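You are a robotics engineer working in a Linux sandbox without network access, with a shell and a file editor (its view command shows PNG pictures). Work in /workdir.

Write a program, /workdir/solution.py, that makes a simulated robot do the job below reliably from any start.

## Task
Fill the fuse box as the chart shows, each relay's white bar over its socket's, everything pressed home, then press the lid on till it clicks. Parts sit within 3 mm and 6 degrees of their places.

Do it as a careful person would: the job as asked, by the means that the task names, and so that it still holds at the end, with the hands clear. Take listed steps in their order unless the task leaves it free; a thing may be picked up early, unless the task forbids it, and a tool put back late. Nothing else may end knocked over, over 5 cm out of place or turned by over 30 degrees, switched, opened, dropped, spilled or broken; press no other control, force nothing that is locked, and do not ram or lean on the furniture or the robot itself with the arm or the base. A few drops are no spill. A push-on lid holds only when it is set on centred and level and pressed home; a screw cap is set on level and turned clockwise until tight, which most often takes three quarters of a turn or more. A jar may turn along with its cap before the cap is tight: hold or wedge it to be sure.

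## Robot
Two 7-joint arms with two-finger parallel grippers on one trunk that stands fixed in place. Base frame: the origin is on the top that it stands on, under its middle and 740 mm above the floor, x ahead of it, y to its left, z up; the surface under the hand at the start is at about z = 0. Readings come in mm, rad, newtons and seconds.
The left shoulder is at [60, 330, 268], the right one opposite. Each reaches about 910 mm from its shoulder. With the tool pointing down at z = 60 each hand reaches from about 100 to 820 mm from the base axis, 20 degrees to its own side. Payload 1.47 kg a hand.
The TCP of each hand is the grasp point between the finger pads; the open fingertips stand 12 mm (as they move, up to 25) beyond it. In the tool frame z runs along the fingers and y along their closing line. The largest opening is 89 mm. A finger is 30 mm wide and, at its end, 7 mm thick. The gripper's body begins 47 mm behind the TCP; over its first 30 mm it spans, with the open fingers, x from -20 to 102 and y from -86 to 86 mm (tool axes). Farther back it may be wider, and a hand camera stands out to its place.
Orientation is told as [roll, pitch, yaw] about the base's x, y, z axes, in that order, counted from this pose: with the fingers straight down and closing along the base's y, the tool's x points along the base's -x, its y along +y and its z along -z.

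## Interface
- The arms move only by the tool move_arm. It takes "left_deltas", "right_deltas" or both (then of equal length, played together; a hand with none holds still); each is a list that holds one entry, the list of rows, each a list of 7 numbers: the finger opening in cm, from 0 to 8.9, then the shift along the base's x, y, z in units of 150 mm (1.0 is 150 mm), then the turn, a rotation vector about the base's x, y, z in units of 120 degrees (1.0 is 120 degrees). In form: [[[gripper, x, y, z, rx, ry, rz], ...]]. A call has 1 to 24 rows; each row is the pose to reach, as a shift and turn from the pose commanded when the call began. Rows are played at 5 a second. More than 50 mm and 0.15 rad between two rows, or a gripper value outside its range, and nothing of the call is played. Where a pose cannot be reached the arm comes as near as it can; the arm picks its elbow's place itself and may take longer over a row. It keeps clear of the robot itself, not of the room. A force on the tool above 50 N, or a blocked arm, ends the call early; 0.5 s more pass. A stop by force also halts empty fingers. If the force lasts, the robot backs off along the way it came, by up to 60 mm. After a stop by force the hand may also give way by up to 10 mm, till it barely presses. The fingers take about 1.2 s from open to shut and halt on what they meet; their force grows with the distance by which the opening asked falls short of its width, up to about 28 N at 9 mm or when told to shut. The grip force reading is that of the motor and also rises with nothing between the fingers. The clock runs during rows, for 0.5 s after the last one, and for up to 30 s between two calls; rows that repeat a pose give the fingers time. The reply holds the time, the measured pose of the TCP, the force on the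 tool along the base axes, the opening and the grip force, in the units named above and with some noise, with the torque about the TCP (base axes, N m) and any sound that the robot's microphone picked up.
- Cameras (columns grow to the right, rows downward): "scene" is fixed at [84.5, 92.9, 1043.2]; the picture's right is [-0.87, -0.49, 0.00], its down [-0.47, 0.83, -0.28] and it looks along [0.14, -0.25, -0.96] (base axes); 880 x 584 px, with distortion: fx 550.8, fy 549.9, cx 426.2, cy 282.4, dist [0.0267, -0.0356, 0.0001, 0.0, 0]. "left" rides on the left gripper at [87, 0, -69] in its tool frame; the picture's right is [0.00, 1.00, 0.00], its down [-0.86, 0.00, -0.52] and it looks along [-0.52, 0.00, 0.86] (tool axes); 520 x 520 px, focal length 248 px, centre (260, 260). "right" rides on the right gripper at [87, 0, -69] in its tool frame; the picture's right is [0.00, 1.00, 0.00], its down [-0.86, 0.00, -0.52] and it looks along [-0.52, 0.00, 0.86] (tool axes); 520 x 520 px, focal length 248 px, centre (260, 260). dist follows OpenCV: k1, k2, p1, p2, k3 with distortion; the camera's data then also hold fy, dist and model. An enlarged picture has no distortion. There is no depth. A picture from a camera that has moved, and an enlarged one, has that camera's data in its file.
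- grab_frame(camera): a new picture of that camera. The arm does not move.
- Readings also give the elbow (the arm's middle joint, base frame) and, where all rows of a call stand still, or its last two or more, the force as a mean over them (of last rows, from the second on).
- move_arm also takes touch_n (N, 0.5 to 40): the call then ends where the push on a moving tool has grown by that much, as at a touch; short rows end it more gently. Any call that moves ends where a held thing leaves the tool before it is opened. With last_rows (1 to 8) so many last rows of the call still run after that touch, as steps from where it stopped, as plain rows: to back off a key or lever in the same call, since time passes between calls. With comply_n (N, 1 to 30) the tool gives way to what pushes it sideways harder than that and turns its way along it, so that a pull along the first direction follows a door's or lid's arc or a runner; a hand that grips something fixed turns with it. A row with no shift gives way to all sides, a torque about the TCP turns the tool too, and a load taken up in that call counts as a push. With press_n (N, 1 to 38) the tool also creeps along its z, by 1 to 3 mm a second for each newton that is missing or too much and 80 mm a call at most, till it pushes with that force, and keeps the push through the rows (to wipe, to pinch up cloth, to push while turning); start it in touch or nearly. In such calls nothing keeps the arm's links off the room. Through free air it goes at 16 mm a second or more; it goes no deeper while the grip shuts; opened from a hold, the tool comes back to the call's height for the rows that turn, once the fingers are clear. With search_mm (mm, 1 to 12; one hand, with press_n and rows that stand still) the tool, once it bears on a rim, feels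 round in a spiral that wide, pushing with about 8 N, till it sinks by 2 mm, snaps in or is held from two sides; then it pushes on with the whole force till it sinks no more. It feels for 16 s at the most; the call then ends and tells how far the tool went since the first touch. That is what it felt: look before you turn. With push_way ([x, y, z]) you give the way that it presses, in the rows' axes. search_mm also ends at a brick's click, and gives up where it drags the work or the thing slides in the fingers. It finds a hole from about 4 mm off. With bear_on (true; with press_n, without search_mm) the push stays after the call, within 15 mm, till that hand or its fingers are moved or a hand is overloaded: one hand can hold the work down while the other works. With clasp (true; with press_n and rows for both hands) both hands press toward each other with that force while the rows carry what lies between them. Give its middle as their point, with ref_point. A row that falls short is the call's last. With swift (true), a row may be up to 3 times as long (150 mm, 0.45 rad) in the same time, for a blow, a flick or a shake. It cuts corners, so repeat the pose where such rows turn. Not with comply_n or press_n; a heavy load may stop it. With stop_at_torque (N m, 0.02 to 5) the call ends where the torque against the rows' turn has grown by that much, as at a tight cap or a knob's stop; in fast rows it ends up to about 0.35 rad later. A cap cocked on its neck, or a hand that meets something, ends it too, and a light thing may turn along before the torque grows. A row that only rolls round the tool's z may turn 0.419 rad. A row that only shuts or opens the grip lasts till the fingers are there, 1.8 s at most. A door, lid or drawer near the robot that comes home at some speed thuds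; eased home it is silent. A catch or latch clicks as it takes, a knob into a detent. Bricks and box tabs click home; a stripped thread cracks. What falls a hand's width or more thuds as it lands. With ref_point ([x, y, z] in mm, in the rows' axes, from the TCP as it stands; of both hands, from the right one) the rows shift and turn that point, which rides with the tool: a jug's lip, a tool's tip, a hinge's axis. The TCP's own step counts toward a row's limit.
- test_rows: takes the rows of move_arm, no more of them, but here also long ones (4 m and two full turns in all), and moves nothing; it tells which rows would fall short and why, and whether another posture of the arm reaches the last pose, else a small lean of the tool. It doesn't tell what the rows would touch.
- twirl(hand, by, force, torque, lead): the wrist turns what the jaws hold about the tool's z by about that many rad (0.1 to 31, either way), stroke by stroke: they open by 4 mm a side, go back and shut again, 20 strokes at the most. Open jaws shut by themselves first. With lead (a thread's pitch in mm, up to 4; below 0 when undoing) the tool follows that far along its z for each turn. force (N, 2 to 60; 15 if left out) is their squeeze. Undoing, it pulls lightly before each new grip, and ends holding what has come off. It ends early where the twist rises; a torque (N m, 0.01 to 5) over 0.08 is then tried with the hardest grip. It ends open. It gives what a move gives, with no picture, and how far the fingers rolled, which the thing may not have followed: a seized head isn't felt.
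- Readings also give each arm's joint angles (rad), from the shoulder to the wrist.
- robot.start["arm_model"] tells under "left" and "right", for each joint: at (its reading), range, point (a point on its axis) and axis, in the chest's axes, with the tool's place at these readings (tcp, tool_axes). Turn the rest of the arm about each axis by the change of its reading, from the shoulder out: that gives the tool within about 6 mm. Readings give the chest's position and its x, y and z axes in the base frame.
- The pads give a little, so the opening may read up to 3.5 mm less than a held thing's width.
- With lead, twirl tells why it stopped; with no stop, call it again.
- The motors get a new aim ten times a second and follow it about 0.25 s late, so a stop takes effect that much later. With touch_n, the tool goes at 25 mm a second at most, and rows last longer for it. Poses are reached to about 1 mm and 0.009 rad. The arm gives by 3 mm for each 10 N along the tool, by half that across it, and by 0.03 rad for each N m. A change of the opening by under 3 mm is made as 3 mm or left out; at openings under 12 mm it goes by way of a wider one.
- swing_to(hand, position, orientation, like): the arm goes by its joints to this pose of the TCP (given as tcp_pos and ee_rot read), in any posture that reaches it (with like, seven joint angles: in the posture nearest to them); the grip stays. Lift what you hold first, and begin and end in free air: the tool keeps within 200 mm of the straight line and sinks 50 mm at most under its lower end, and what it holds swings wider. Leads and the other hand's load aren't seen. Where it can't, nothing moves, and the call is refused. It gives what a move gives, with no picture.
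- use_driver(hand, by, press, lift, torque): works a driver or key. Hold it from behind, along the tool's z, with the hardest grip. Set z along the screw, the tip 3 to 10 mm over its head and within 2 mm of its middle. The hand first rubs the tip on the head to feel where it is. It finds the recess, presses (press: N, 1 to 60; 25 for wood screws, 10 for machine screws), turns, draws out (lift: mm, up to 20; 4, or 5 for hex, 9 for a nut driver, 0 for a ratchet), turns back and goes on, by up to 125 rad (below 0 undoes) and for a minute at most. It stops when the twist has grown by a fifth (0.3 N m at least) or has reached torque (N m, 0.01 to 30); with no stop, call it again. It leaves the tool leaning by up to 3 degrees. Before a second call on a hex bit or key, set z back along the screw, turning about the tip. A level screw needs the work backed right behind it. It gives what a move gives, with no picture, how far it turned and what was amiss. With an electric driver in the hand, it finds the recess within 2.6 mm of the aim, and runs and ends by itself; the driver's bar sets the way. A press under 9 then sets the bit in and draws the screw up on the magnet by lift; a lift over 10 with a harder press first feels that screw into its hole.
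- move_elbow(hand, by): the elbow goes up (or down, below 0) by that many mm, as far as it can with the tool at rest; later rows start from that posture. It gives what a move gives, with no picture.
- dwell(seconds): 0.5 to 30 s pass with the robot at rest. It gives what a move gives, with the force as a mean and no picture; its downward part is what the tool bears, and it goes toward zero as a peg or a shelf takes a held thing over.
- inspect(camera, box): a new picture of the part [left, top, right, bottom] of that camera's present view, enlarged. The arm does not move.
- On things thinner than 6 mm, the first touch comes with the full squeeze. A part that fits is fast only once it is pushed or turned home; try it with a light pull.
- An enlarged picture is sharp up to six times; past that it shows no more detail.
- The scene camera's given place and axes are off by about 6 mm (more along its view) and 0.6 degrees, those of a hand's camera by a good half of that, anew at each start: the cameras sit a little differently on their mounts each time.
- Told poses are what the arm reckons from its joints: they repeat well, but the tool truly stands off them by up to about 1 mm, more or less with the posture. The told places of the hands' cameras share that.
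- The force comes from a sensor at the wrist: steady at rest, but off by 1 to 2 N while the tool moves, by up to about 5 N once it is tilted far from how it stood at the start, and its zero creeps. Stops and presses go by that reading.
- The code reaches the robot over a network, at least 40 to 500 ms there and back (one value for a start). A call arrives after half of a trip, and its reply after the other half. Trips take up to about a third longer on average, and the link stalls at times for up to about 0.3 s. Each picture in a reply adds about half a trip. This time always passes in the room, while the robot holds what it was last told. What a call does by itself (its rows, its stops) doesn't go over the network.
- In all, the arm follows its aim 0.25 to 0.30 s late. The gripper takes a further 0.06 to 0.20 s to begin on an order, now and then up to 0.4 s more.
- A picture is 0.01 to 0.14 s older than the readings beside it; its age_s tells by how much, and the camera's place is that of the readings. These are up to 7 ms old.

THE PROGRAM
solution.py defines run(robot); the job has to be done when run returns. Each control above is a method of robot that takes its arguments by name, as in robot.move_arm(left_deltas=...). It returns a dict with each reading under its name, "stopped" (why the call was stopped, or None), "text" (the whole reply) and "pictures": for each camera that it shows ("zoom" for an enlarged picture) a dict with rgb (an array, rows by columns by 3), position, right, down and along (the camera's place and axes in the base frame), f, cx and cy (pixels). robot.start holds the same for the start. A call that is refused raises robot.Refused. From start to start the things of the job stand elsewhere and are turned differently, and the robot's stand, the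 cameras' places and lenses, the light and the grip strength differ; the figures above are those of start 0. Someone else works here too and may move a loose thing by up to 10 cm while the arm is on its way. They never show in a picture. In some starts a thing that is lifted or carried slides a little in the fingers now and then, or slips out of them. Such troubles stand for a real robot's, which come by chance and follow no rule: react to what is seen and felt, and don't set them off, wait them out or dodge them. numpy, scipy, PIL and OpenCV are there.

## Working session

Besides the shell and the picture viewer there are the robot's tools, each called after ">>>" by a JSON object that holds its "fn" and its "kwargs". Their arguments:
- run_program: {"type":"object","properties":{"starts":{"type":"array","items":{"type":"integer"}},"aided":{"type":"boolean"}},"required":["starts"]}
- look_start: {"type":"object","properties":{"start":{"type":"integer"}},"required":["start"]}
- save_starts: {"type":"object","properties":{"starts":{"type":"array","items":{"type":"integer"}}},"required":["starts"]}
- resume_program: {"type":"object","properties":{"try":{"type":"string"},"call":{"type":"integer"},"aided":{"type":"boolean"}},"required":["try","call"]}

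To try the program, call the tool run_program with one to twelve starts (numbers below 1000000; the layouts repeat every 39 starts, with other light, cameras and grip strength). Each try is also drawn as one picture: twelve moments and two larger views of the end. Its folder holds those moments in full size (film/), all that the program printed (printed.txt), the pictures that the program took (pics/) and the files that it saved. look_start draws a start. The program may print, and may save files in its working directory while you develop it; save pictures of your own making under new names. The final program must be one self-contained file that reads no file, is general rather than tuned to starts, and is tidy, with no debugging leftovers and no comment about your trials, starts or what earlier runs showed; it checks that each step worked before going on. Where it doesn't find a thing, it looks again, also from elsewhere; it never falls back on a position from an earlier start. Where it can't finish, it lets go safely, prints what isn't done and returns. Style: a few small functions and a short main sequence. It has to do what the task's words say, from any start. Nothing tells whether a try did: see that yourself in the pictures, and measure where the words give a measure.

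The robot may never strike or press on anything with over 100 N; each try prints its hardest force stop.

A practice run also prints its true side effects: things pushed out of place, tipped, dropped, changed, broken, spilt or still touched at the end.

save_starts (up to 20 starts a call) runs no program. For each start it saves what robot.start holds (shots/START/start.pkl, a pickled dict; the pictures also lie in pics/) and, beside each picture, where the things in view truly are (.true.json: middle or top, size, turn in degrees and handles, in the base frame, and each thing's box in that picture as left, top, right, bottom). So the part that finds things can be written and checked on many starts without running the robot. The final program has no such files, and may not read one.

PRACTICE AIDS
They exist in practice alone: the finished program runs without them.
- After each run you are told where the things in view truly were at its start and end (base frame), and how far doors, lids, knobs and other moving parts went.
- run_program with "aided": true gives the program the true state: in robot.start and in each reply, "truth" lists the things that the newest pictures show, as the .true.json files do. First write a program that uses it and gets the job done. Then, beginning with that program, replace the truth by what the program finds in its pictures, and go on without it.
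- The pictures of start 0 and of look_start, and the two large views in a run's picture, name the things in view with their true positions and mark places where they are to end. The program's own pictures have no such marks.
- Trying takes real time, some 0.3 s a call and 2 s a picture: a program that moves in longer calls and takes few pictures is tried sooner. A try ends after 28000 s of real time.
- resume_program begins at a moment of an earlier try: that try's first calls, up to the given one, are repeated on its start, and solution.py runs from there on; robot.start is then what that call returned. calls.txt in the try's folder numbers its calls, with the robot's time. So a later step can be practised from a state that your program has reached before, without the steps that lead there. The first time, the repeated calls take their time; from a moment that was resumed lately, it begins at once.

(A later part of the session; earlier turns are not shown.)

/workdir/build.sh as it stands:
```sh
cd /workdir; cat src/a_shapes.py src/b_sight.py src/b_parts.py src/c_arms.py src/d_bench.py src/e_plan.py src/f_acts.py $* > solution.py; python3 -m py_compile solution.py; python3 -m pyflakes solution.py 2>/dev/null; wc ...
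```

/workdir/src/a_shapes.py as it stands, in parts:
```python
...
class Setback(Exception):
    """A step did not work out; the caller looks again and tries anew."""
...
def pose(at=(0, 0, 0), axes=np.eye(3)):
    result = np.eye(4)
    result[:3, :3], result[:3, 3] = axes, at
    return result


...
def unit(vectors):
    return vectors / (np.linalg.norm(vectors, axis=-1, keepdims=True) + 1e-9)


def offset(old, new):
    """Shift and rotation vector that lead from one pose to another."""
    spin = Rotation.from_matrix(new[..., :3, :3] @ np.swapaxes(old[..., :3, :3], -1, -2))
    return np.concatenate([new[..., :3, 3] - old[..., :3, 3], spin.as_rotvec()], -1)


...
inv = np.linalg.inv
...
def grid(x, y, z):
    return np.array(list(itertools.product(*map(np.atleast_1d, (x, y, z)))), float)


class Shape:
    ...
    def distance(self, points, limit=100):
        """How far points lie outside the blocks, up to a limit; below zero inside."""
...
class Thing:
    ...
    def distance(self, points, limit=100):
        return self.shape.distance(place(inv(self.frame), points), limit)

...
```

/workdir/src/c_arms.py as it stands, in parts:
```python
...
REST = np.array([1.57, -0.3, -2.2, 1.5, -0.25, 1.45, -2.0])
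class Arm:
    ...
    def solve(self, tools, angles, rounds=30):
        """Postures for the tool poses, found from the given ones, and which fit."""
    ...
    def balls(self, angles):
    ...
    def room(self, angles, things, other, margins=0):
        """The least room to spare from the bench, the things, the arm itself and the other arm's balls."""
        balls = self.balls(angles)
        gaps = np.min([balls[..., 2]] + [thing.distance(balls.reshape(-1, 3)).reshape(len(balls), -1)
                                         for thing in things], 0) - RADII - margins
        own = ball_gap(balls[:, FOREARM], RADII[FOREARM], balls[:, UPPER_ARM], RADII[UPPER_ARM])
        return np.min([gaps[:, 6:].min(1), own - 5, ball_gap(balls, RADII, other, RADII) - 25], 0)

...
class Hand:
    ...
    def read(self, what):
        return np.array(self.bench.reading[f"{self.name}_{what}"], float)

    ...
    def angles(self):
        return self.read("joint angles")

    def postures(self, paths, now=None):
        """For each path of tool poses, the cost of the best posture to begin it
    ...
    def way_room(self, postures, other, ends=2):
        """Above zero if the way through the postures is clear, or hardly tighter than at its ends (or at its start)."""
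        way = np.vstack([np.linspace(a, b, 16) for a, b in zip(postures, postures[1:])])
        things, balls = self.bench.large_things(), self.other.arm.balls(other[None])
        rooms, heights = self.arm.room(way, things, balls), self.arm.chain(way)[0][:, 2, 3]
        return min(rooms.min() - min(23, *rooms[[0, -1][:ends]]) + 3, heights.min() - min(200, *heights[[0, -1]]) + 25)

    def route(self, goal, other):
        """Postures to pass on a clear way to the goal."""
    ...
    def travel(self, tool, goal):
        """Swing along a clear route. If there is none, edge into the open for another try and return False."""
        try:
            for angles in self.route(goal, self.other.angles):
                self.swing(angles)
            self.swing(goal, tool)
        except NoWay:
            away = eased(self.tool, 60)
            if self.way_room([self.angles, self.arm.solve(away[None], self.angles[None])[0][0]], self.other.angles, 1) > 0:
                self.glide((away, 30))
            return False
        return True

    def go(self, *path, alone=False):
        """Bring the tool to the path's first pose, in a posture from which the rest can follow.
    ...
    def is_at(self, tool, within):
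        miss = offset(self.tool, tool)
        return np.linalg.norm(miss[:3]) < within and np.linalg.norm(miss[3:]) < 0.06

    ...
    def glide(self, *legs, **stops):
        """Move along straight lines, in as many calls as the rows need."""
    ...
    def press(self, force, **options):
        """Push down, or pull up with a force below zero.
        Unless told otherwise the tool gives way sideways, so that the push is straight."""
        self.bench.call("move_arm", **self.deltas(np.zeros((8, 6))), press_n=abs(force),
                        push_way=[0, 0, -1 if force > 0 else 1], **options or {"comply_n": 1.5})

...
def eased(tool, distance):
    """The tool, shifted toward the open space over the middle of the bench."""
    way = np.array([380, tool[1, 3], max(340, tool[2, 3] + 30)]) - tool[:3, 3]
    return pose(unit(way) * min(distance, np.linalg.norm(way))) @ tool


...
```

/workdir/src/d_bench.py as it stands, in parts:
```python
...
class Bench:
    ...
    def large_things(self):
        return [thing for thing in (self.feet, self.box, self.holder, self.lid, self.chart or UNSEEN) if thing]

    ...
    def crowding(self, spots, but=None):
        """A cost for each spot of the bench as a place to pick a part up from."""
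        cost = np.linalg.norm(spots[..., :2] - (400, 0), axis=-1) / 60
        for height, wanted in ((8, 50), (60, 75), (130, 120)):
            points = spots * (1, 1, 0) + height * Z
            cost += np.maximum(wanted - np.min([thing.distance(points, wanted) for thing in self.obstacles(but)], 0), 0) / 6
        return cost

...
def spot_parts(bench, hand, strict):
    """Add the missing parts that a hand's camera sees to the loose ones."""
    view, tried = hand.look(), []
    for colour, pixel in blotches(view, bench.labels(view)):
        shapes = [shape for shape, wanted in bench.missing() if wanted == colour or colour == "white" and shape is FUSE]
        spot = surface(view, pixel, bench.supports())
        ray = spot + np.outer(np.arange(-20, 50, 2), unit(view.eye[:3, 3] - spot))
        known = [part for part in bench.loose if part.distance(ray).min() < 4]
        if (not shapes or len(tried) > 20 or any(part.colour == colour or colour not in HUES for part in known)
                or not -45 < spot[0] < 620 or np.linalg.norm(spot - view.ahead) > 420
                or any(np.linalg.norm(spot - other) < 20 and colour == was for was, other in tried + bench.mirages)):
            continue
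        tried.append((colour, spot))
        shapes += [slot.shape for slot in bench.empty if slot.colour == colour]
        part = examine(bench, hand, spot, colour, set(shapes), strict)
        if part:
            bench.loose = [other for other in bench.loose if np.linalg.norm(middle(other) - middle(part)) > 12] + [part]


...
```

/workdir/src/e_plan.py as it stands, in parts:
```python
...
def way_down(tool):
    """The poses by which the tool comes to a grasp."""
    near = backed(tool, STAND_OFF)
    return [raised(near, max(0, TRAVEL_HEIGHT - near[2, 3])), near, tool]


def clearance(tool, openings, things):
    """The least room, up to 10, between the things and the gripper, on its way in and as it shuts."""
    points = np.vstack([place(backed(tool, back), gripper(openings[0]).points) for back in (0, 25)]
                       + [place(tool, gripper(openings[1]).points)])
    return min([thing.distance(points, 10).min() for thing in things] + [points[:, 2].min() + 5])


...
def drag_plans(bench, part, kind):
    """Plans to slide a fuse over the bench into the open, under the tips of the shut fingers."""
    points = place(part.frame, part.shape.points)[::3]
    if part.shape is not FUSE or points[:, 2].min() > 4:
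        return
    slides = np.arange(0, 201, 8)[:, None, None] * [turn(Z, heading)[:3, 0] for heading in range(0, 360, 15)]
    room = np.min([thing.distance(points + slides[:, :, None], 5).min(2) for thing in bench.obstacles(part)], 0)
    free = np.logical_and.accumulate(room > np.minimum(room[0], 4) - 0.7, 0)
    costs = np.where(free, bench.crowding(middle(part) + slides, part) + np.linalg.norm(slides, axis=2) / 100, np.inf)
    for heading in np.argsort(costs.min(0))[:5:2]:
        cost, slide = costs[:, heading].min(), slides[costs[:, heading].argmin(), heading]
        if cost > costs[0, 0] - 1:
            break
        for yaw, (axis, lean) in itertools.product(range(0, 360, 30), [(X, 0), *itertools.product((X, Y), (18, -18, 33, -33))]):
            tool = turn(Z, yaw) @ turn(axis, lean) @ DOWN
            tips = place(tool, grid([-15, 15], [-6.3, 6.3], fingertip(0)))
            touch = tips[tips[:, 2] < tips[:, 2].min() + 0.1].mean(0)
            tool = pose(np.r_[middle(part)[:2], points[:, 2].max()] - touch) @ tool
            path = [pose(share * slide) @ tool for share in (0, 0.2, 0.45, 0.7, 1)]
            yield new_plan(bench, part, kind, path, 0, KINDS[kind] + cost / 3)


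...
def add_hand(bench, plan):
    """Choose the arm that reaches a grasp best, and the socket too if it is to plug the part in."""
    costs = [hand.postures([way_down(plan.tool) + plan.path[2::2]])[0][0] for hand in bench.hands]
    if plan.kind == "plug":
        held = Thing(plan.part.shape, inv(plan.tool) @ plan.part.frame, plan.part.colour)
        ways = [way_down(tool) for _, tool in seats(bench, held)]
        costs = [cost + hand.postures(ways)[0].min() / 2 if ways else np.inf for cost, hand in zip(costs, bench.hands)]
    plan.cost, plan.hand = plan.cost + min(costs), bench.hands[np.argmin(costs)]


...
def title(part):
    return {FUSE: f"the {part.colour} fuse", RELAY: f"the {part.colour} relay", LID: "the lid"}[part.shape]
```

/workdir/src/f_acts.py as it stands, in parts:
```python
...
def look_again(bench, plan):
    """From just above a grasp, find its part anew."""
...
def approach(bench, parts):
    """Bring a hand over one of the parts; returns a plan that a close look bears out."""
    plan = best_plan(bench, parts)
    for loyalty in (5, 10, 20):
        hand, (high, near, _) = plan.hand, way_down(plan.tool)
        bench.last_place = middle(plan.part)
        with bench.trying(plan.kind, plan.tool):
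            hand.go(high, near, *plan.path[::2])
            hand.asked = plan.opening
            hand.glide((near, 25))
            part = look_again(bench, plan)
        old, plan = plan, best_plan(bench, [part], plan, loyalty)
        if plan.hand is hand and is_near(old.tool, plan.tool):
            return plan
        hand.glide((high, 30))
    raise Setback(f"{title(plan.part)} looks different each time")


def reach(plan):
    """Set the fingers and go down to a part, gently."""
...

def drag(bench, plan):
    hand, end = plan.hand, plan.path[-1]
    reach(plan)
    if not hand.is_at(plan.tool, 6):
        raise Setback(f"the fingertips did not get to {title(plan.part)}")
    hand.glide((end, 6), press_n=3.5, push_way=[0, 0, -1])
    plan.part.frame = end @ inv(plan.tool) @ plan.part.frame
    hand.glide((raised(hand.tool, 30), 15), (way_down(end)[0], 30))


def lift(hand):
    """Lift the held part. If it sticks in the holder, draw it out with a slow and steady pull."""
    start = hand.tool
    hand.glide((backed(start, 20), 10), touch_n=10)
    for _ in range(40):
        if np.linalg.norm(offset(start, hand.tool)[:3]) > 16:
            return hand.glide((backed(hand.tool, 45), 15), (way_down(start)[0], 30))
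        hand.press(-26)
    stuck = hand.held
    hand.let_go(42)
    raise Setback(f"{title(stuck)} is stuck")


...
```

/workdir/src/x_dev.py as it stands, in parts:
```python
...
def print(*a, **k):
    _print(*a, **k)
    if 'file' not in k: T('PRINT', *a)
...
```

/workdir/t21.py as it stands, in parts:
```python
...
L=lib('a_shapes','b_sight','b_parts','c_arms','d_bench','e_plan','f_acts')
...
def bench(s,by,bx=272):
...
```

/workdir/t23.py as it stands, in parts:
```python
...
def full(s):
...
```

>>> {"fn": "run_program", "kwargs": {"starts": [20], "aided": true}}

```text
start 20: the program ran to its end; ended at 360 s after 180 calls; force stops 0; side effects: none; picture: runs/028_start20/film.png
truly, at the start (base frame, mm): yellow blade fuse middle [413.0, -77.0, 4.0], turned -145.0 degrees; red blade fuse middle [378.0, 6.0, 4.0], turned -27.0 degrees; green blade fuse middle [141.0, 119.0, 4.0], turned 150.0 degrees; blue blade fuse middle [165.0, -227.0, 4.0], turned -38.0 degrees; orange blade fuse middle [383.0, -164.0, 4.0], turned 97.0 degrees; green blade fuse middle [197.0, 193.0, 4.0], turned 78.0 degrees; white blade fuse middle [160.0, 9.0, 4.0], turned 77.0 degrees; lamp relay middle [467.0, 82.0, 19.0], turned 8.0 degrees; flasher relay middle [160.0, -78.0, 19.0], turned -80.0 degrees; lamp relay middle [376.0, -362.0, 14.0], turned 46.0 degrees; horn relay middle [379.0, -216.0, 19.0], turned 101.0 degrees; fuse box lid middle [175.0, -527.0, 39.0], turned 31.0 degrees; fuse chart middle [588.0, -306.0, 133.0], turned -103.0 degrees; black wire spool middle [715.0, 90.0, 35.0], turned 90.0 degrees
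truly, at the end (base frame, mm): yellow blade fuse middle [413.0, -77.0, 4.0], turned -145.0 degrees; red blade fuse middle [378.0, 6.0, 4.0], turned -27.0 degrees; green blade fuse middle [141.0, 119.0, 4.0], turned 150.0 degrees; blue blade fuse middle [165.0, -227.0, 4.0], turned -38.0 degrees; orange blade fuse middle [383.0, -164.0, 4.0], turned 97.0 degrees; green blade fuse middle [353.0, 201.0, 4.0], turned 83.0 degrees; white blade fuse middle [160.0, 9.0, 4.0], turned 77.0 degrees; lamp relay middle [467.0, 82.0, 19.0], turned 8.0 degrees; flasher relay middle [160.0, -78.0, 19.0], turned -80.0 degrees; lamp relay middle [376.0, -362.0, 14.0], turned 46.0 degrees; horn relay middle [379.0, -216.0, 19.0], turned 101.0 degrees; fuse box lid middle [175.0, -527.0, 39.0], turned 31.0 degrees; black wire spool middle [715.0, 90.0, 35.0], turned 90.0 degrees; yellow wire spool middle [735.0, 200.0, 35.0], turned 90.0 degrees; red wire spool middle [720.0, 310.0, 35.0], turned 90.0 degrees; torch middle [700.0, -760.0, 22.0], turned -40.0 degrees
r ('pre', 5, 2) (90, 0) 0 lag [1. 0.] dz 0.2 [-1.6 -0.1  5. ] 
r ('pre', 5, 2) (60, 20) 0 lag [0. 0.] dz 0.1 [-1.4 -0.4  5.1] 
l ('pre', 5, 2) (0, 70) 0 lag [-1.  3.] dz 0.1 [ 0.  -1.4  4.1] 
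l ('pre', 5, 2) (70, 0) 0 lag [2. 3.] dz -0.1 [-2.5 -0.1  6.2] 
l ('pre', 5, 2) (0, -70) -18 lag [-1. -1.] dz -1.1 [-0.8  1.1  4.1] 
l ('pre', 5, 2) (-70, 0) 25 lag [-3.  1.] dz -1.8 [ 1.9 -0.5  6.1] 
l ('pre', 7, 2) (0, 70) 0 lag [-1.  3.] dz -0.1 [-0.4 -1.9  6.5] 
l ('pre', 7, 2) (70, 0) 0 lag [ 1. -1.] dz -1.0 [-2.5  0.   7.2] 
l ('pre', 7, 2) (0, -70) -18 lag [0. 0.] dz -1.1 [0.  2.1 4.6] 
l ('pre', 7, 2) (-70, 0) 25 lag [-1.  1.] dz -1.8 [ 1.3 -0.4  5.3] 
l ('pre', 4, 1.2) (0, 70) 0 lag [0. 1.] dz 0.1 [-0.3 -0.9  3.7] 
l ('pre', 4, 1.2) (70, 0) 0 lag [0. 1.] dz 0.2 [-1.4  0.7  3.4] 
l ('pre', 4, 1.2) (0, -70) -18 lag [-1.  0.] dz -1.1 [-0.6  2.   3.9] 
l ('pre', 4, 1.2) (-70, 0) 25 lag [-1.  1.] dz -1.9 [ 1.6 -0.6  5.3] 
l ('pre', 6, 1.2) (0, 70) 0 lag [0. 0.] dz -0.7 [ 0.  -1.7  5.6] 
l ('pre', 6, 1.2) (70, 0) 0 lag [0. 0.] dz -1.1 [-2.4 -0.3  6.3] 
l ('pre', 6, 1.2) (0, -70) -18 lag [ 0. -1.] dz -1.2 [-0.1  2.5  6. ] 
l ('pre', 6, 1.2) (-70, 0) 25 lag [-1.  1.] dz -1.9 [1.9 0.5 5.7]
```

```bash
cd /workdir
cat > t24.py <<'E'
from t23 import *
b=full(31); h=b.hands[0]
R=L.pose(axes=L.Rotation.from_euler('ZYX',[-60,0,33],degrees=True).as_matrix())@L.DOWN
t0=L.pose((-11,229.4,33.3))@R; t1=L.pose((-55,153.4,33.3))@R
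path=L.way_down(t0)+[t1,L.way_down(t1)[0]]
c,q=h.postures([path[:-1]]); print(c,q)
for t in path:
    q=h.arm.solve(t[None],q)[0]; print(t[:3,3],q,h.arm.room(q,b.large_things(),h.other.arm.balls(L.REST[None])),h.arm.room(q,b.large_things(),h.other.arm.balls(L.REST[None]),L.MARGINS))
b.reading=dict(b.reading); b.reading['left_joint angles']=q[0]; 
for d in L.grid([-1,0,1],[-1,0,1],[0,1]):
    a,g=h.arm.solve((L.pose(60*L.unit(d))@t)[None],q); b.reading['left_joint angles']=a[0]
    try: r=len(h.route(L.REST,L.REST))
    except L.NoWay: r=None
    print(d,g,round(h.way_room([q[0],a[0]],L.REST,1),1),h.arm.room(a,b.large_things(),h.other.arm.balls(L.REST[None])),r)
E
python3 t24.py
```

```text
[4.08] [[ 1.77 -0.64  0.64  2.72  0.14  1.51 -2.03]]
[-41.66 211.7  160.  ] [[ 1.77 -0.64  0.64  2.72  0.14  1.51 -2.03]] [48.36] [43.]
[-41.66 211.7   87.81] [[ 1.72 -0.44  0.76  2.82  0.16  1.22 -1.95]] [48.36] [43.]
[-11.  229.4  33.3] [[ 1.68 -0.33  0.81  2.98  0.14  0.97 -1.91]] [15.47] [43.]
[-55.  153.4  33.3] [[ 1.38  0.04  0.92  2.69 -0.23  1.   -1.7 ]] [15.47] [12.67]
[-85.66 135.7  160.  ] [[ 1.29 -0.4   1.02  2.46  0.1   1.43 -2.06]] [30.44] [27.84]
[-1. -1.  0.] [ True] -23.6 [-3.62] None
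[-1. -1.  1.] [ True] -18.5 [1.49] None
[-1.  0.  0.] [ True] 9.7 [37.71] None
[-1.  0.  1.] [ True] 9.2 [35.28] None
[-1.  1.  0.] [ True] 10.4 [55.] 2
[-1.  1.  1.] [ True] 10.4 [55.] 2
[ 0. -1.  0.] [ True] -49.0 [-29.] None
[ 0. -1.  1.] [ True] -32.3 [-12.33] None
[0. 0. 0.] [ True] 10.4 [30.44] None
[0. 0. 1.] [ True] 8.4 [30.09] None
[0. 1. 0.] [ True] 10.4 [55.] 2
[0. 1. 1.] [ True] 10.4 [55.] 2
[ 1. -1.  0.] [ True] -35.1 [-15.1] None
[ 1. -1.  1.] [ True] -26.3 [-6.29] None
[1. 0. 0.] [ True] -12.2 [7.76] None
[1. 0. 1.] [ True] -1.4 [18.64] None
[1. 1. 0.] [ True] 10.4 [53.44] 2
[1. 1. 1.] [ True] 10.4 [50.59] 2
```

```bash
cd /workdir; cat > ed.py <<'E'
A,B,P,C,D,E,F='src/a_shapes.py src/b_sight.py src/b_parts.py src/c_arms.py src/d_bench.py src/e_plan.py src/f_acts.py'.split()
def sub(f,a,b):
    s=open(f).read(); assert s.count(a)==1,(f,s.count(a),a); open(f,'w').write(s.replace(a,b))
def between(f,a,b,new):
    s=open(f).read(); i=s.index(a); j=s.index(b,i+1); open(f,'w').write(s[:i]+new+s[j:])
E
python3 - <<'E'
from ed import *
sub(C,'''            away = eased(self.tool, 60)
            if self.way_room([self.angles, self.arm.solve(away[None], self.angles[None])[0][0]], self.other.angles, 1) > 0:
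                self.glide((away, 30))
            return False
        return True
''','''            self.edge_away()
            return False
        return True

    def edge_away(self):
        """Glide a short way toward the open, to where the arm has more room."""
        tools = np.array([pose(60 * way) @ self.tool for way in unit(grid([-1, 0, 1], [-1, 0, 1], [0.2, 1]))])
        postures, good = self.arm.solve(tools, np.tile(self.angles, (len(tools), 1)))
        rooms = self.arm.room(postures, self.bench.large_things(), self.other.arm.balls(self.other.angles[None]))
        costs = np.linalg.norm(offset(tools, eased(self.tool, 200))[:, :3], axis=1) / 4 - np.minimum(rooms, 45)
        for k in np.argsort(costs):
            if good[k] and self.way_room([self.angles, postures[k]], self.other.angles, 1) > 0:
                return self.glide((tools[k], 30))
''')
sub(D,"cost = np.linalg.norm(spots[..., :2] - (400, 0), axis=-1) / 60","cost = np.linalg.norm(spots[..., :2] - (400, 0), axis=-1) / 60 + np.maximum(60 - spots[..., 0], 0) / 3")
sub(D,"known = [part for part in bench.loose if part.distance(ray).min() < 4]","known = [part for part in bench.loose + bench.seated if part.distance(ray).min() < 4]")
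sub(E,"np.linalg.norm(slides, axis=2) / 100","np.linalg.norm(slides, axis=2) / 50")
sub(E,"[way_down(plan.tool) + plan.path[2::2]]","[whole_way(plan)]")
sub(E,'''def clearance(''','''def whole_way(plan):
    return way_down(plan.tool) + plan.path[2::2] + way_down(plan.path[-1])[:len(plan.path) > 1]


def clearance(''')
sub(F,"hand.go(high, near, *plan.path[::2])","hand.go(*whole_way(plan))")
between(F,"def drag(","def lift(",'''def drag(bench, plan):
    """Slide a fuse under the fingertips: slowly, so that it neither chatters nor is left behind."""
    hand, slide = plan.hand, plan.path[-1] @ inv(plan.tool)
    reach(plan)
    if not hand.is_at(plan.tool, 6):
        raise Setback(f"the fingertips did not get to {title(plan.part)}")
    hand.press(5)
    hand.glide((slide @ hand.tool, 1.5), press_n=5, push_way=[0, 0, -1], touch_n=15)
    plan.part.frame = pose(offset(plan.tool, hand.tool)[:3] * (1, 1, 0)) @ plan.part.frame
    high, near, _ = way_down(hand.tool)
    hand.glide((near, 15))
    look_again(bench, plan)
    hand.glide((high, 30))


''')
E
sh build.sh src/x_dev.py; python3 t23.py 31 0 6 | sed 's/\. / /g; s/\.\]/]/g; s/  */ /g'
```

```text
1731 solution.py
31 green fuse pass r [126 234 4] [88 -3 0] [0 0] 35 c13 1s
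31 yellow fuse drag r [118 -10 4] [ 0 33 0] [-39 147] 0 c15 9s
31 red fuse drag r [ -4 232 4] [30 -0 18] [ 91 -91] 0 c17 11s
0 black relay shift r [85 47 25] [-91 -15 0] [0 0] 41 c21 1s
0 green fuse drag l [ 291 -107 7] [60 -0 0] [128 0] 0 c11 2s
0 green fuse drag l [ 68 -192 4] [-150 -18 0] [51 51] 0 c13 4s
0 yellow fuse drag l [ 171 -285 4] [180 0 33] [-37 139] 0 c15 7s
0 orange fuse drag l [ 175 -321 4] [180 0 33] [-48 178] 0 c19 10s
6 yellow relay shift l [ 153 -276 25] [-173 -15 0] [0 0] 41 c23 2s
6 green fuse drag l [ 204 -285 25] [120 -0 0] [-84 145] 0 c13 4s
6 blue fuse drag r [57 65 4] [-120 -18 0] [68 68] 0 c13 4s
6 green fuse drag l [107 -23 4] [180 -18 0] [ 27 -100] 0 c13 3s
```

```bash
cd /workdir && ls && wc -l src/*.py solution.py && cat build.sh && cat fn.sh && ls runs | tail -20
```

```text
__pycache__
both.sh
box1.pkl
boxes.pkl
build.sh
dev.py
ed.py
fn.sh
geo.py
geo1.pkl
kin.py
m1.py
m2.py
m3.py
measure.py
mont.py
off.py
pics
runs
shots
show.py
solution.py
src
start0
t1.py
t10.py
t11.py
t12.py
t13.py
t14.py
t15.py
t16.py
t17.py
t18.py
t19.py
t2.py
t20.py
t21.py
t22.py
t23.py
t24.py
t3.py
t4.py
t5.py
t6.py
t7.py
t8.py
t9.py
tools.py
v
   229 src/a_shapes.py
   121 src/b_parts.py
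   228 src/b_sight.py
   293 src/c_arms.py
   206 src/d_bench.py
   168 src/e_plan.py
   397 src/f_acts.py
    23 src/x_bench.py
    48 src/x_collect.py
    89 src/x_dev.py
     6 src/x_lidonly.py
    25 src/x_probe.py
    35 src/x_probe2.py
    10 src/x_res.py
  1731 solution.py
  3609 total
cd /workdir; cat src/a_shapes.py src/b_sight.py src/b_parts.py src/c_arms.py src/d_bench.py src/e_plan.py src/f_acts.py $* > solution.py; python3 -m py_compile solution.py; python3 -m pyflakes solution.py 2>/dev/null; wc -l solution.py
trc () 
{ 
    awk -v a=$2 -v b=$3 '{n=substr($1,2)+0} n>=a && n<=b' runs/$1/trace.txt | cut -c1-${4:-200}
}
020_start20
020_start25
020_start30
020_start5
020_start6
020_start8
020_start9
021_start25
022_start25
023_start25
024_start20
025_start20
026_start0
026_start25
026_start30
026_start31
026_start32
026_start6
027_start20
028_start20
```

```bash
cd /workdir && cat src/f_acts.py
```

```text
# ----------------------------------------------------------- moving parts

def bar_turn(view, relay):
    """The quarter turn after which a relay's white bar lies where the picture shows it."""
    turns = [turn(Z, yaw) for yaw in (0, 90, 180, 270)]
    points = place(relay.frame @ np.array(turns), grid([9.6, 10.2, 10.8], np.linspace(-7, 7, 8), 25.6))
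    return turns[np.argmax(np.median(view.sample(view.rgb, points).min(2), 1))]


def look_again(bench, plan):
    """From just above a grasp, find its part anew."""
    old = plan.part
    part = examine(bench, plan.hand, middle(old), old.colour, [old.shape])
    if part is None:
        bench.distrust(old)
        raise Setback(f"{title(old)} is no longer where it was seen")
    bench.loose[bench.loose.index(old)] = part
    return part


def approach(bench, parts):
    """Bring a hand over one of the parts; returns a plan that a close look bears out."""
    plan = best_plan(bench, parts)
    for loyalty in (5, 10, 20):
        hand, (high, near, _) = plan.hand, way_down(plan.tool)
        bench.last_place = middle(plan.part)
        with bench.trying(plan.kind, plan.tool):
            hand.go(*whole_way(plan))
            hand.asked = plan.opening
            hand.glide((near, 25))
            part = look_again(bench, plan)
        old, plan = plan, best_plan(bench, [part], plan, loyalty)
        if plan.hand is hand and is_near(old.tool, plan.tool):
            return plan
        hand.glide((high, 30))
    raise Setback(f"{title(plan.part)} looks different each time")


def reach(plan):
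    """Set the fingers and go down to a part, gently."""
    hand = plan.hand
    hand.asked = plan.opening
    hand.glide((backed(plan.tool, 45), 20))
    if not hand.can_glide(*plan.path):
        raise Setback(f"the {hand.name} arm can't get down to {title(plan.part)}")
    hand.glide((raised(plan.tool, -3 * (plan.kind == "drag")), 6), touch_n=3 if plan.kind == "drag" else 6)


def drag(bench, plan):
    """Slide a fuse under the fingertips: slowly, so that it neither chatters nor is left behind."""
    hand, slide = plan.hand, plan.path[-1] @ inv(plan.tool)
    reach(plan)
    if not hand.is_at(plan.tool, 6):
        raise Setback(f"the fingertips did not get to {title(plan.part)}")
    hand.press(5)
    hand.glide((slide @ hand.tool, 1.5), press_n=5, push_way=[0, 0, -1], touch_n=15)
    plan.part.frame = pose(offset(plan.tool, hand.tool)[:3] * (1, 1, 0)) @ plan.part.frame
    high, near, _ = way_down(hand.tool)
    hand.glide((near, 15))
    look_again(bench, plan)
    hand.glide((high, 30))


def lift(hand):
    """Lift the held part. If it sticks in the holder, draw it out with a slow and steady pull."""
    start = hand.tool
    hand.glide((backed(start, 20), 10), touch_n=10)
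    for _ in range(40):
        if np.linalg.norm(offset(start, hand.tool)[:3]) > 16:
            return hand.glide((backed(hand.tool, 45), 15), (way_down(start)[0], 30))
        hand.press(-26)
    stuck = hand.held
    hand.let_go(42)
    raise Setback(f"{title(stuck)} is stuck")


def pick(bench, plan):
    hand, part, width = plan.hand, plan.part, 0
    reach(plan)
    if hand.is_at(plan.tool, 4.5 if plan.kind == "shift" else 2.5):
        width = hand.pinch(plan.width) if plan.width > 33 else hand.grip(0)
    bench.loose.remove(part)
    if not (min(24, plan.width - 2) < width < plan.width + 2 if plan.kind == "shift" else abs(width - plan.width) < 2.5):
        hand.grip(plan.opening)
        if part.merit < 100:
            bench.distrust(part)
        raise Setback(f"the fingers got no proper hold of {title(part)}")
    hand.take(part, hand.tool)
    lift(hand)


def set_down(bench, hand):
    """Lay the held part on a free spot of the bench."""
    spots = grid(np.arange(120, 480, 20), np.arange(-300, 301, 20), 10)
    tools = []
    for spot, yaw in itertools.product(spots[np.argsort(bench.crowding(spots))[:9:4]], range(0, 360, 45)):
        tool = turn(Z, yaw) @ hand.level
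        points = place(tool @ hand.held.frame, hand.held.shape.points)
        tools.append(off_bench(pose(np.r_[spot[:2] - points.mean(0)[:2], -points[:, 2].min()]) @ tool))
    opening = min(89, round(hand.opening + 14))
    costs = hand.postures([way_down(tool) for tool in tools])[0]
    costs += [max(0, 8 - clearance(tool, (opening, opening), bench.obstacles())) * 3 for tool in tools]
    high, near, tool = way_down(tools[np.argmin(costs)])
    hand.go(high, near, tool)
    hand.glide((backed(tool, 25), 25))
    hand.glide((raised(tool, -0.5), 6), touch_n=3)
    bench.loose.append(hand.load)
    hand.let_go(opening)
    hand.glide((near, 15), (high, 30))


def find_in_hand(hand, view):
    """Correct a held part's pose and colour by a picture; it may have slid or turned between the pads."""
    held, tool, centre, blank = hand.held, hand.tool, pose(hand.held.shape.centre), 0 * view.rgb[..., 0]
    ray = unit((tool @ held.frame)[:3, 3] - view.eye[:3, 3])
    frames = [moved(tool @ held.frame @ centre, np.r_[slide * ray, np.radians(angle) * tool[:3, 1]]) @ inv(centre)
              for angle in range(-25, 26, 5) for slide in (-6, -3, 0, 3, 6)]
    leads = [Thing(held.shape, tool @ held.frame)] + match(held.shape, frames, view, 9, cell=0.5)[:5]
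    part = best_of(judged(fit(lead, [view], (1.5, 1, 0.7, 0.5), FREE / 5), view, blank, (), 0.4) for lead in leads)
    if part.clarity < 0.45:
        raise Setback(f"{title(held)} does not show clearly in the {hand.name} hand")
    if held.shape is RELAY:
        part.frame = part.frame @ bar_turn(view, part)
        fit(part, [view], (0.7, 0.5), FREE / 5)
    held.frame, held.colour = inv(tool) @ part.frame, colour_at(view, tints(view), view.faces(part)[0]) or held.colour


def meeting(bench, giver):
    """Tool poses in which one hand offers its part and the other takes it by the head."""
    taker, held, options = giver.other, giver.held, []
    lean = np.degrees(np.arccos(np.clip(-held.frame[2, 2], -1, 1))) / 2
    for spot, heading, yaw, side in itertools.product(((380, 0, 180), (310, 0, 200)), (0, 25, -25), (90, -90), sides(held.shape)):
        offer = turn(Z, heading) @ turn(X, -giver.side * lean) @ turn(Z, yaw) @ DOWN
        offer = pose(spot - (offer @ held.frame)[:3, 3]) @ offer
        take = offer @ held.frame @ grasp(-Z, side, HEAD_GRIP * Z)
        if (take[1, 2] * giver.side > 0.3 and abs(take[:3, 1] @ offer[:3, 1]) > 0.7
                and np.linalg.norm((take @ CAMERA - offer @ CAMERA)[:3, 3]) > 110):
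            options.append((offer, take, abs(heading) / 15 + (380 - spot[0]) / 70))
    offers, takes, costs = zip(*options)
    costs = costs + giver.postures([[offer] for offer in offers])[0] + taker.postures(
        [[backed(take, 120), take] for take in takes])[0]
    return options[np.argmin(costs)][:2]


def nearest(tools, tool):
    return min(tools, key=lambda other: np.linalg.norm(offset(tool, other)[3:]))


def hand_over(bench, giver):
    """Pass a part to the other hand, which takes it by the head."""
    taker, (offer, take) = giver.other, meeting(bench, giver)
    giver.go(offer)
    taker.go(backed(take, 120), take, alone=True)
    taker.asked = 42
    taker.glide((backed(take, STAND_OFF), 25))
    find_in_hand(giver, taker.look(middle(giver.load), 75))
    for depth in np.arange(HEAD_GRIP - 2, 17, 0.5):
        take = nearest(head_grasps(giver.load, depth), take)
        if clearance(take, (29, 29), [Thing(gripper(29), giver.tool)]) > 2.4:
            break
    taker.glide((backed(take, 25), 20))
    taker.glide((take, 8), touch_n=8)
    if abs(taker.grip(0) - giver.opening) > 2.5:
        raise Setback(f"the {taker.name} hand did not get hold of {title(giver.held)}")
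    taker.take(giver.load, DOWN)
    giver.let_go(44)
    giver.glide((backed(giver.tool, 40), 15), (backed(giver.tool, 120), 30))
    return taker


def box_as_seen(bench, hand, point):
    """The correction that takes the box's known place to where a hand's camera sees it just now."""
    view = hand.look(point, 210)
    others = bench.seated + ([hand.load] if hand.held else [])
    box = fit(Thing(BOX, bench.box.frame), [view], (3, 2, 1.2, 0.8), np.array([3, 3, 2, 0.004, 0.004, 0.02]), others)
    return box.frame @ inv(bench.box.frame)


def line_up(bench, hand):
    """Bring the held part over a socket for it; returns the socket and the tool pose that seats the part."""
    for _ in range(2):
        options = seats(bench, hand.held)
        if not options:
            break
        slot, tool = options[np.argmin(hand.postures([way_down(tool) for _, tool in options])[0])]
        seat, (high, near, _) = tool @ hand.held.frame, way_down(tool)
        if np.linalg.norm(offset(hand.tool, near)[:2]) > 20 or hand.tool[2, 3] > near[2, 3] + 5:
            hand.go(high, near, tool)
        hand.glide((raised(tool, 45), 25))
        find_in_hand(hand, hand.look(place(hand.load.frame, 4 * Z), 60))
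        exact = box_as_seen(bench, hand, seat[:3, 3] + 20 * Z) @ seat @ inv(hand.held.frame)
        if (hand.held.colour == slot.colour and np.linalg.norm(offset(tool, exact)[3:]) < 0.45
                and clearance(exact, (37, 29), [bench.box, *bench.seated]) > 1):
            return slot, exact
        hand.glide((raised(high, 10), 30))
    raise Setback(f"{title(hand.held)} can't be lined up with a socket")


def push_in(bench, hand, tool):
    """Press the held thing onto its seat below, feeling for the way in if it lands on a rim."""
    bench.clicked = False
    hand.press(12)
    if hand.tool[2, 3] - tool[2, 3] > 7.5:
        hand.press(20, search_mm=4.5)
    if not bench.clicked and hand.tool[2, 3] - tool[2, 3] > 7.5:
        raise Setback(f"{title(hand.held)} did not go onto its seat")
    if not bench.clicked:
        hand.press(30 if hand.held.shape is LID else 23)


def press_home(bench, hand, slot):
    """Press on the part in a socket with shut fingers, and feel whether it is all the way in."""
    home = nearest(head_grasps(slot, slot.shape.high[:, 2].max()), hand.tool)
    hand.grip(0)
    for force in (28, 36):
        hand.glide((raised(home, 12), 15))
        hand.glide((raised(home, -4), 3), touch_n=5)
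        if hand.tool[2, 3] < home[2, 3] - 2.5:
            break
        hand.press(force)
        if bench.clicked or hand.tool[2, 3] < home[2, 3] + 1.2:
            return hand.glide((raised(home, 30), 15))
    raise Setback(f"{title(slot)} is not home in its socket")


def plug_in(bench, hand):
    """Set the held part into its socket and press it home."""
    slot, tool = line_up(bench, hand)
    hand.glide((raised(tool, 28), 10), (raised(tool, 14), 5))
    push_in(bench, hand, tool)
    bench.last_place = middle(slot)
    hand.let_go(round(hand.opening + 9))
    hand.glide((raised(tool, 45), 15))
    if not bench.clicked:
        press_home(bench, hand, slot)
    bench.empty.remove(slot)
    bench.seated.append(slot)
    hand.glide((way_down(tool)[0], 30))


def place_next(bench, shape):
    """Take one part of a shape a step nearer to its socket."""
    survey(bench)
    wanted = [slot.colour for slot in bench.empty if slot.shape is shape]
    parts = [part for part in bench.loose if part.shape is shape and part.colour in wanted]
    if not parts:
        raise Setback("a part is not to be found")
    plan = approach(bench, parts)
    with bench.trying(plan.kind, plan.tool):
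        (drag if plan.kind == "drag" else pick)(bench, plan)
    if plan.kind == "shift":
        set_down(bench, plan.hand)
    elif plan.kind != "drag":
        plug_in(bench, hand_over(bench, plan.hand) if plan.kind == "pass" else plan.hand)


# ---------------------------------------------------------------- the lid

def find_lid(bench):
    """Look for the lid where it was last, on the bench or else on top of something; then farther afield."""
    spot = bench.lid.frame[:3, 3] if bench.last_place is None else bench.last_place
    for distance, headings in ((340, range(0, 360, 45)), (480, [0, 45, -45]), (480, [90, -90])):
        hand = glance(bench.hands, (*spot[:2], 50), distance, headings, 20)
        views = [hand.look()] if hand else []
        lids = [lid for lid in (locate(LID, views), locate(LID, views, doubt=FREE)) if lid]
        hits = [edge_hits(lid, views, 2).mean() for lid in lids]
        if max(hits, default=0) > 0.55:
            bench.lid, bench.last_place = lids[int(hits[-1] > hits[0] + 0.1)], None
            return
    raise Setback("the lid is not to be seen")


def lid_way(start, end):
    """The tool's poses from one place of the lid to another, over the relays and well before the robot."""
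    up, over = (raised(tool, max(185 - tool[2, 3], 65)) for tool in (start, end))
    out, back = (pose((np.clip(tool[0, 3], 290, 310) - tool[0, 3]) * X) @ tool for tool in (up, over))
    return [up, start, up, out, moved(out, offset(out, back) / 2), back, over, end]


def plan_lid(bench):
    """The hand that is to take the lid, its grasp on the handle and the lid's seat on the box."""
    options = []
    for side, lean, yaw in itertools.product((X, -X), (0, 15, -15, 28, -28), (0, 180)):
        grip = pose((LID_TOP + 2 + 15 * np.sin(np.radians(abs(lean)))) * Z) @ turn(X, lean) @ grasp(-Z, side, 0 * Z)
        seat = bench.box.frame @ pose(LID_SEAT * Z) @ turn(Z, yaw)
        if np.linalg.norm(offset(bench.lid.frame, seat)[3:]) < 2.2:
            options.append((grip, seat, abs(lean) / 4 + bench.doubts("lid", bench.lid.frame @ grip)))
    ways = [lid_way(bench.lid.frame @ grip, seat @ grip) for grip, seat, _ in options]
    costs = np.array([hand.postures(ways)[0] for hand in bench.hands]) + [cost for _, _, cost in options]
    side, best = np.unravel_index(costs.argmin(), costs.shape)
    return bench.hands[side], *options[best][:2]


def take_lid(bench, hand, grip, seat):
    way = lid_way(bench.lid.frame @ grip, seat @ grip)
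    hand.go(*way)
    hand.asked = 40
    hand.glide((raised(way[1], 60), 25))
    views = [hand.look()]
    lid = fit(Thing(LID, bench.lid.frame), views, (12, 8, 5, 3, 2, 1.2), FREE)
    tool = lid.frame @ grip
    if edge_hits(lid, views, 2).mean() < 0.6 or not hand.can_glide(*lid_way(tool, seat @ grip)[1:]):
        raise Setback("the lid can't be taken where it was seen")
    hand.glide((raised(tool, 35), 20))
    hand.glide((tool, 8), touch_n=6)
    if not hand.is_at(tool, 3) or abs(hand.grip(0) - 16) > 3:
        raise Setback("the fingers missed the lid's handle")
    hand.take(lid, hand.tool)


def carry_lid(hand, tool):
    hand.glide(*((stop, 25) for stop in lid_way(hand.tool, tool)[2:-1]), (raised(tool, 58), 15))


def put_lid_back(hand):
    carry_lid(hand, hand.level)
    hand.glide((raised(hand.level, -3), 5), touch_n=4)
    hand.let_go(40)
    hand.glide((raised(hand.tool, 80), 20))


def close_lid(bench):
    """Take the lid by its handle, set it on the box and press till it clicks."""
    find_lid(bench)
    hand, grip, seat = plan_lid(bench)
    hand.go(raised(seat @ grip, 100))
    seat = box_as_seen(bench, hand, place(bench.box.frame, 40 * Z)) @ seat
    with bench.trying("lid", bench.lid.frame @ grip):
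        take_lid(bench, hand, grip, seat)
    carry_lid(hand, seat @ grip)
    hand.take(fit(hand.load, [hand.look()], (12, 8, 5, 3, 2, 1.2), FREE), hand.level)
    tool = seat @ inv(hand.held.frame)
    hand.glide((raised(tool, 56), 10), (raised(tool, 25), 10))
    hand.glide((raised(tool, 2), 3), touch_n=6)
    push_in(bench, hand, tool)
    if not bench.clicked:
        hand.press(38)
    if not bench.clicked:
        raise Setback("the lid did not click")
    bench.lid = Thing(LID, seat)
    hand.let_go(40)
    hand.glide((raised(tool, 80), 20))


# ----------------------------------------------------------- the whole job

def recover(bench):
    """Bring both hands up and empty, wherever a setback left them."""
    for hand in sorted(bench.hands, key=lambda hand: hand.held is not None):
        if hand.held and hand.held.shape is LID:
            put_lid_back(hand)
        if not hand.held and hand.opening > hand.asked + 2:
            hand.grip(hand.opening + 12)
        if hand.tool[2, 3] < TRAVEL_HEIGHT - 10 or hand.other.held:
            high, near, _ = way_down(hand.tool)
            hand.glide((near, 15), (high, 30))
        if hand.held:
            set_down(bench, hand)


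def persist(bench, step, *arguments, tries=6):
    """Run a step, anew after each setback; tells whether it worked."""
    for _ in range(tries):
        try:
            recover(bench)
            step(bench, *arguments)
            return True
        except Setback as setback:
            print("Setback:", setback)
    return False


def fill_sockets(bench, shape):
    for _ in range(25):
        if not any(slot.shape is shape for slot in bench.empty) or not persist(bench, place_next, shape):
            break


def clear_hands(bench):
    for hand in bench.hands:
        hand.retire()


def run(robot):
    cv2.setNumThreads(1)
    bench = Bench(robot)
    left_over = ["everything"]
    if persist(bench, get_bearings):
        fill_sockets(bench, RELAY)
        fill_sockets(bench, FUSE)
        left_over, bench.last_place = [title(slot) for slot in bench.empty], None
        if left_over or not persist(bench, close_lid):
            left_over.append("the lid")
    persist(bench, clear_hands)
    print("Not done: " + ", ".join(left_over) if left_over else "The box is filled and closed.")
```

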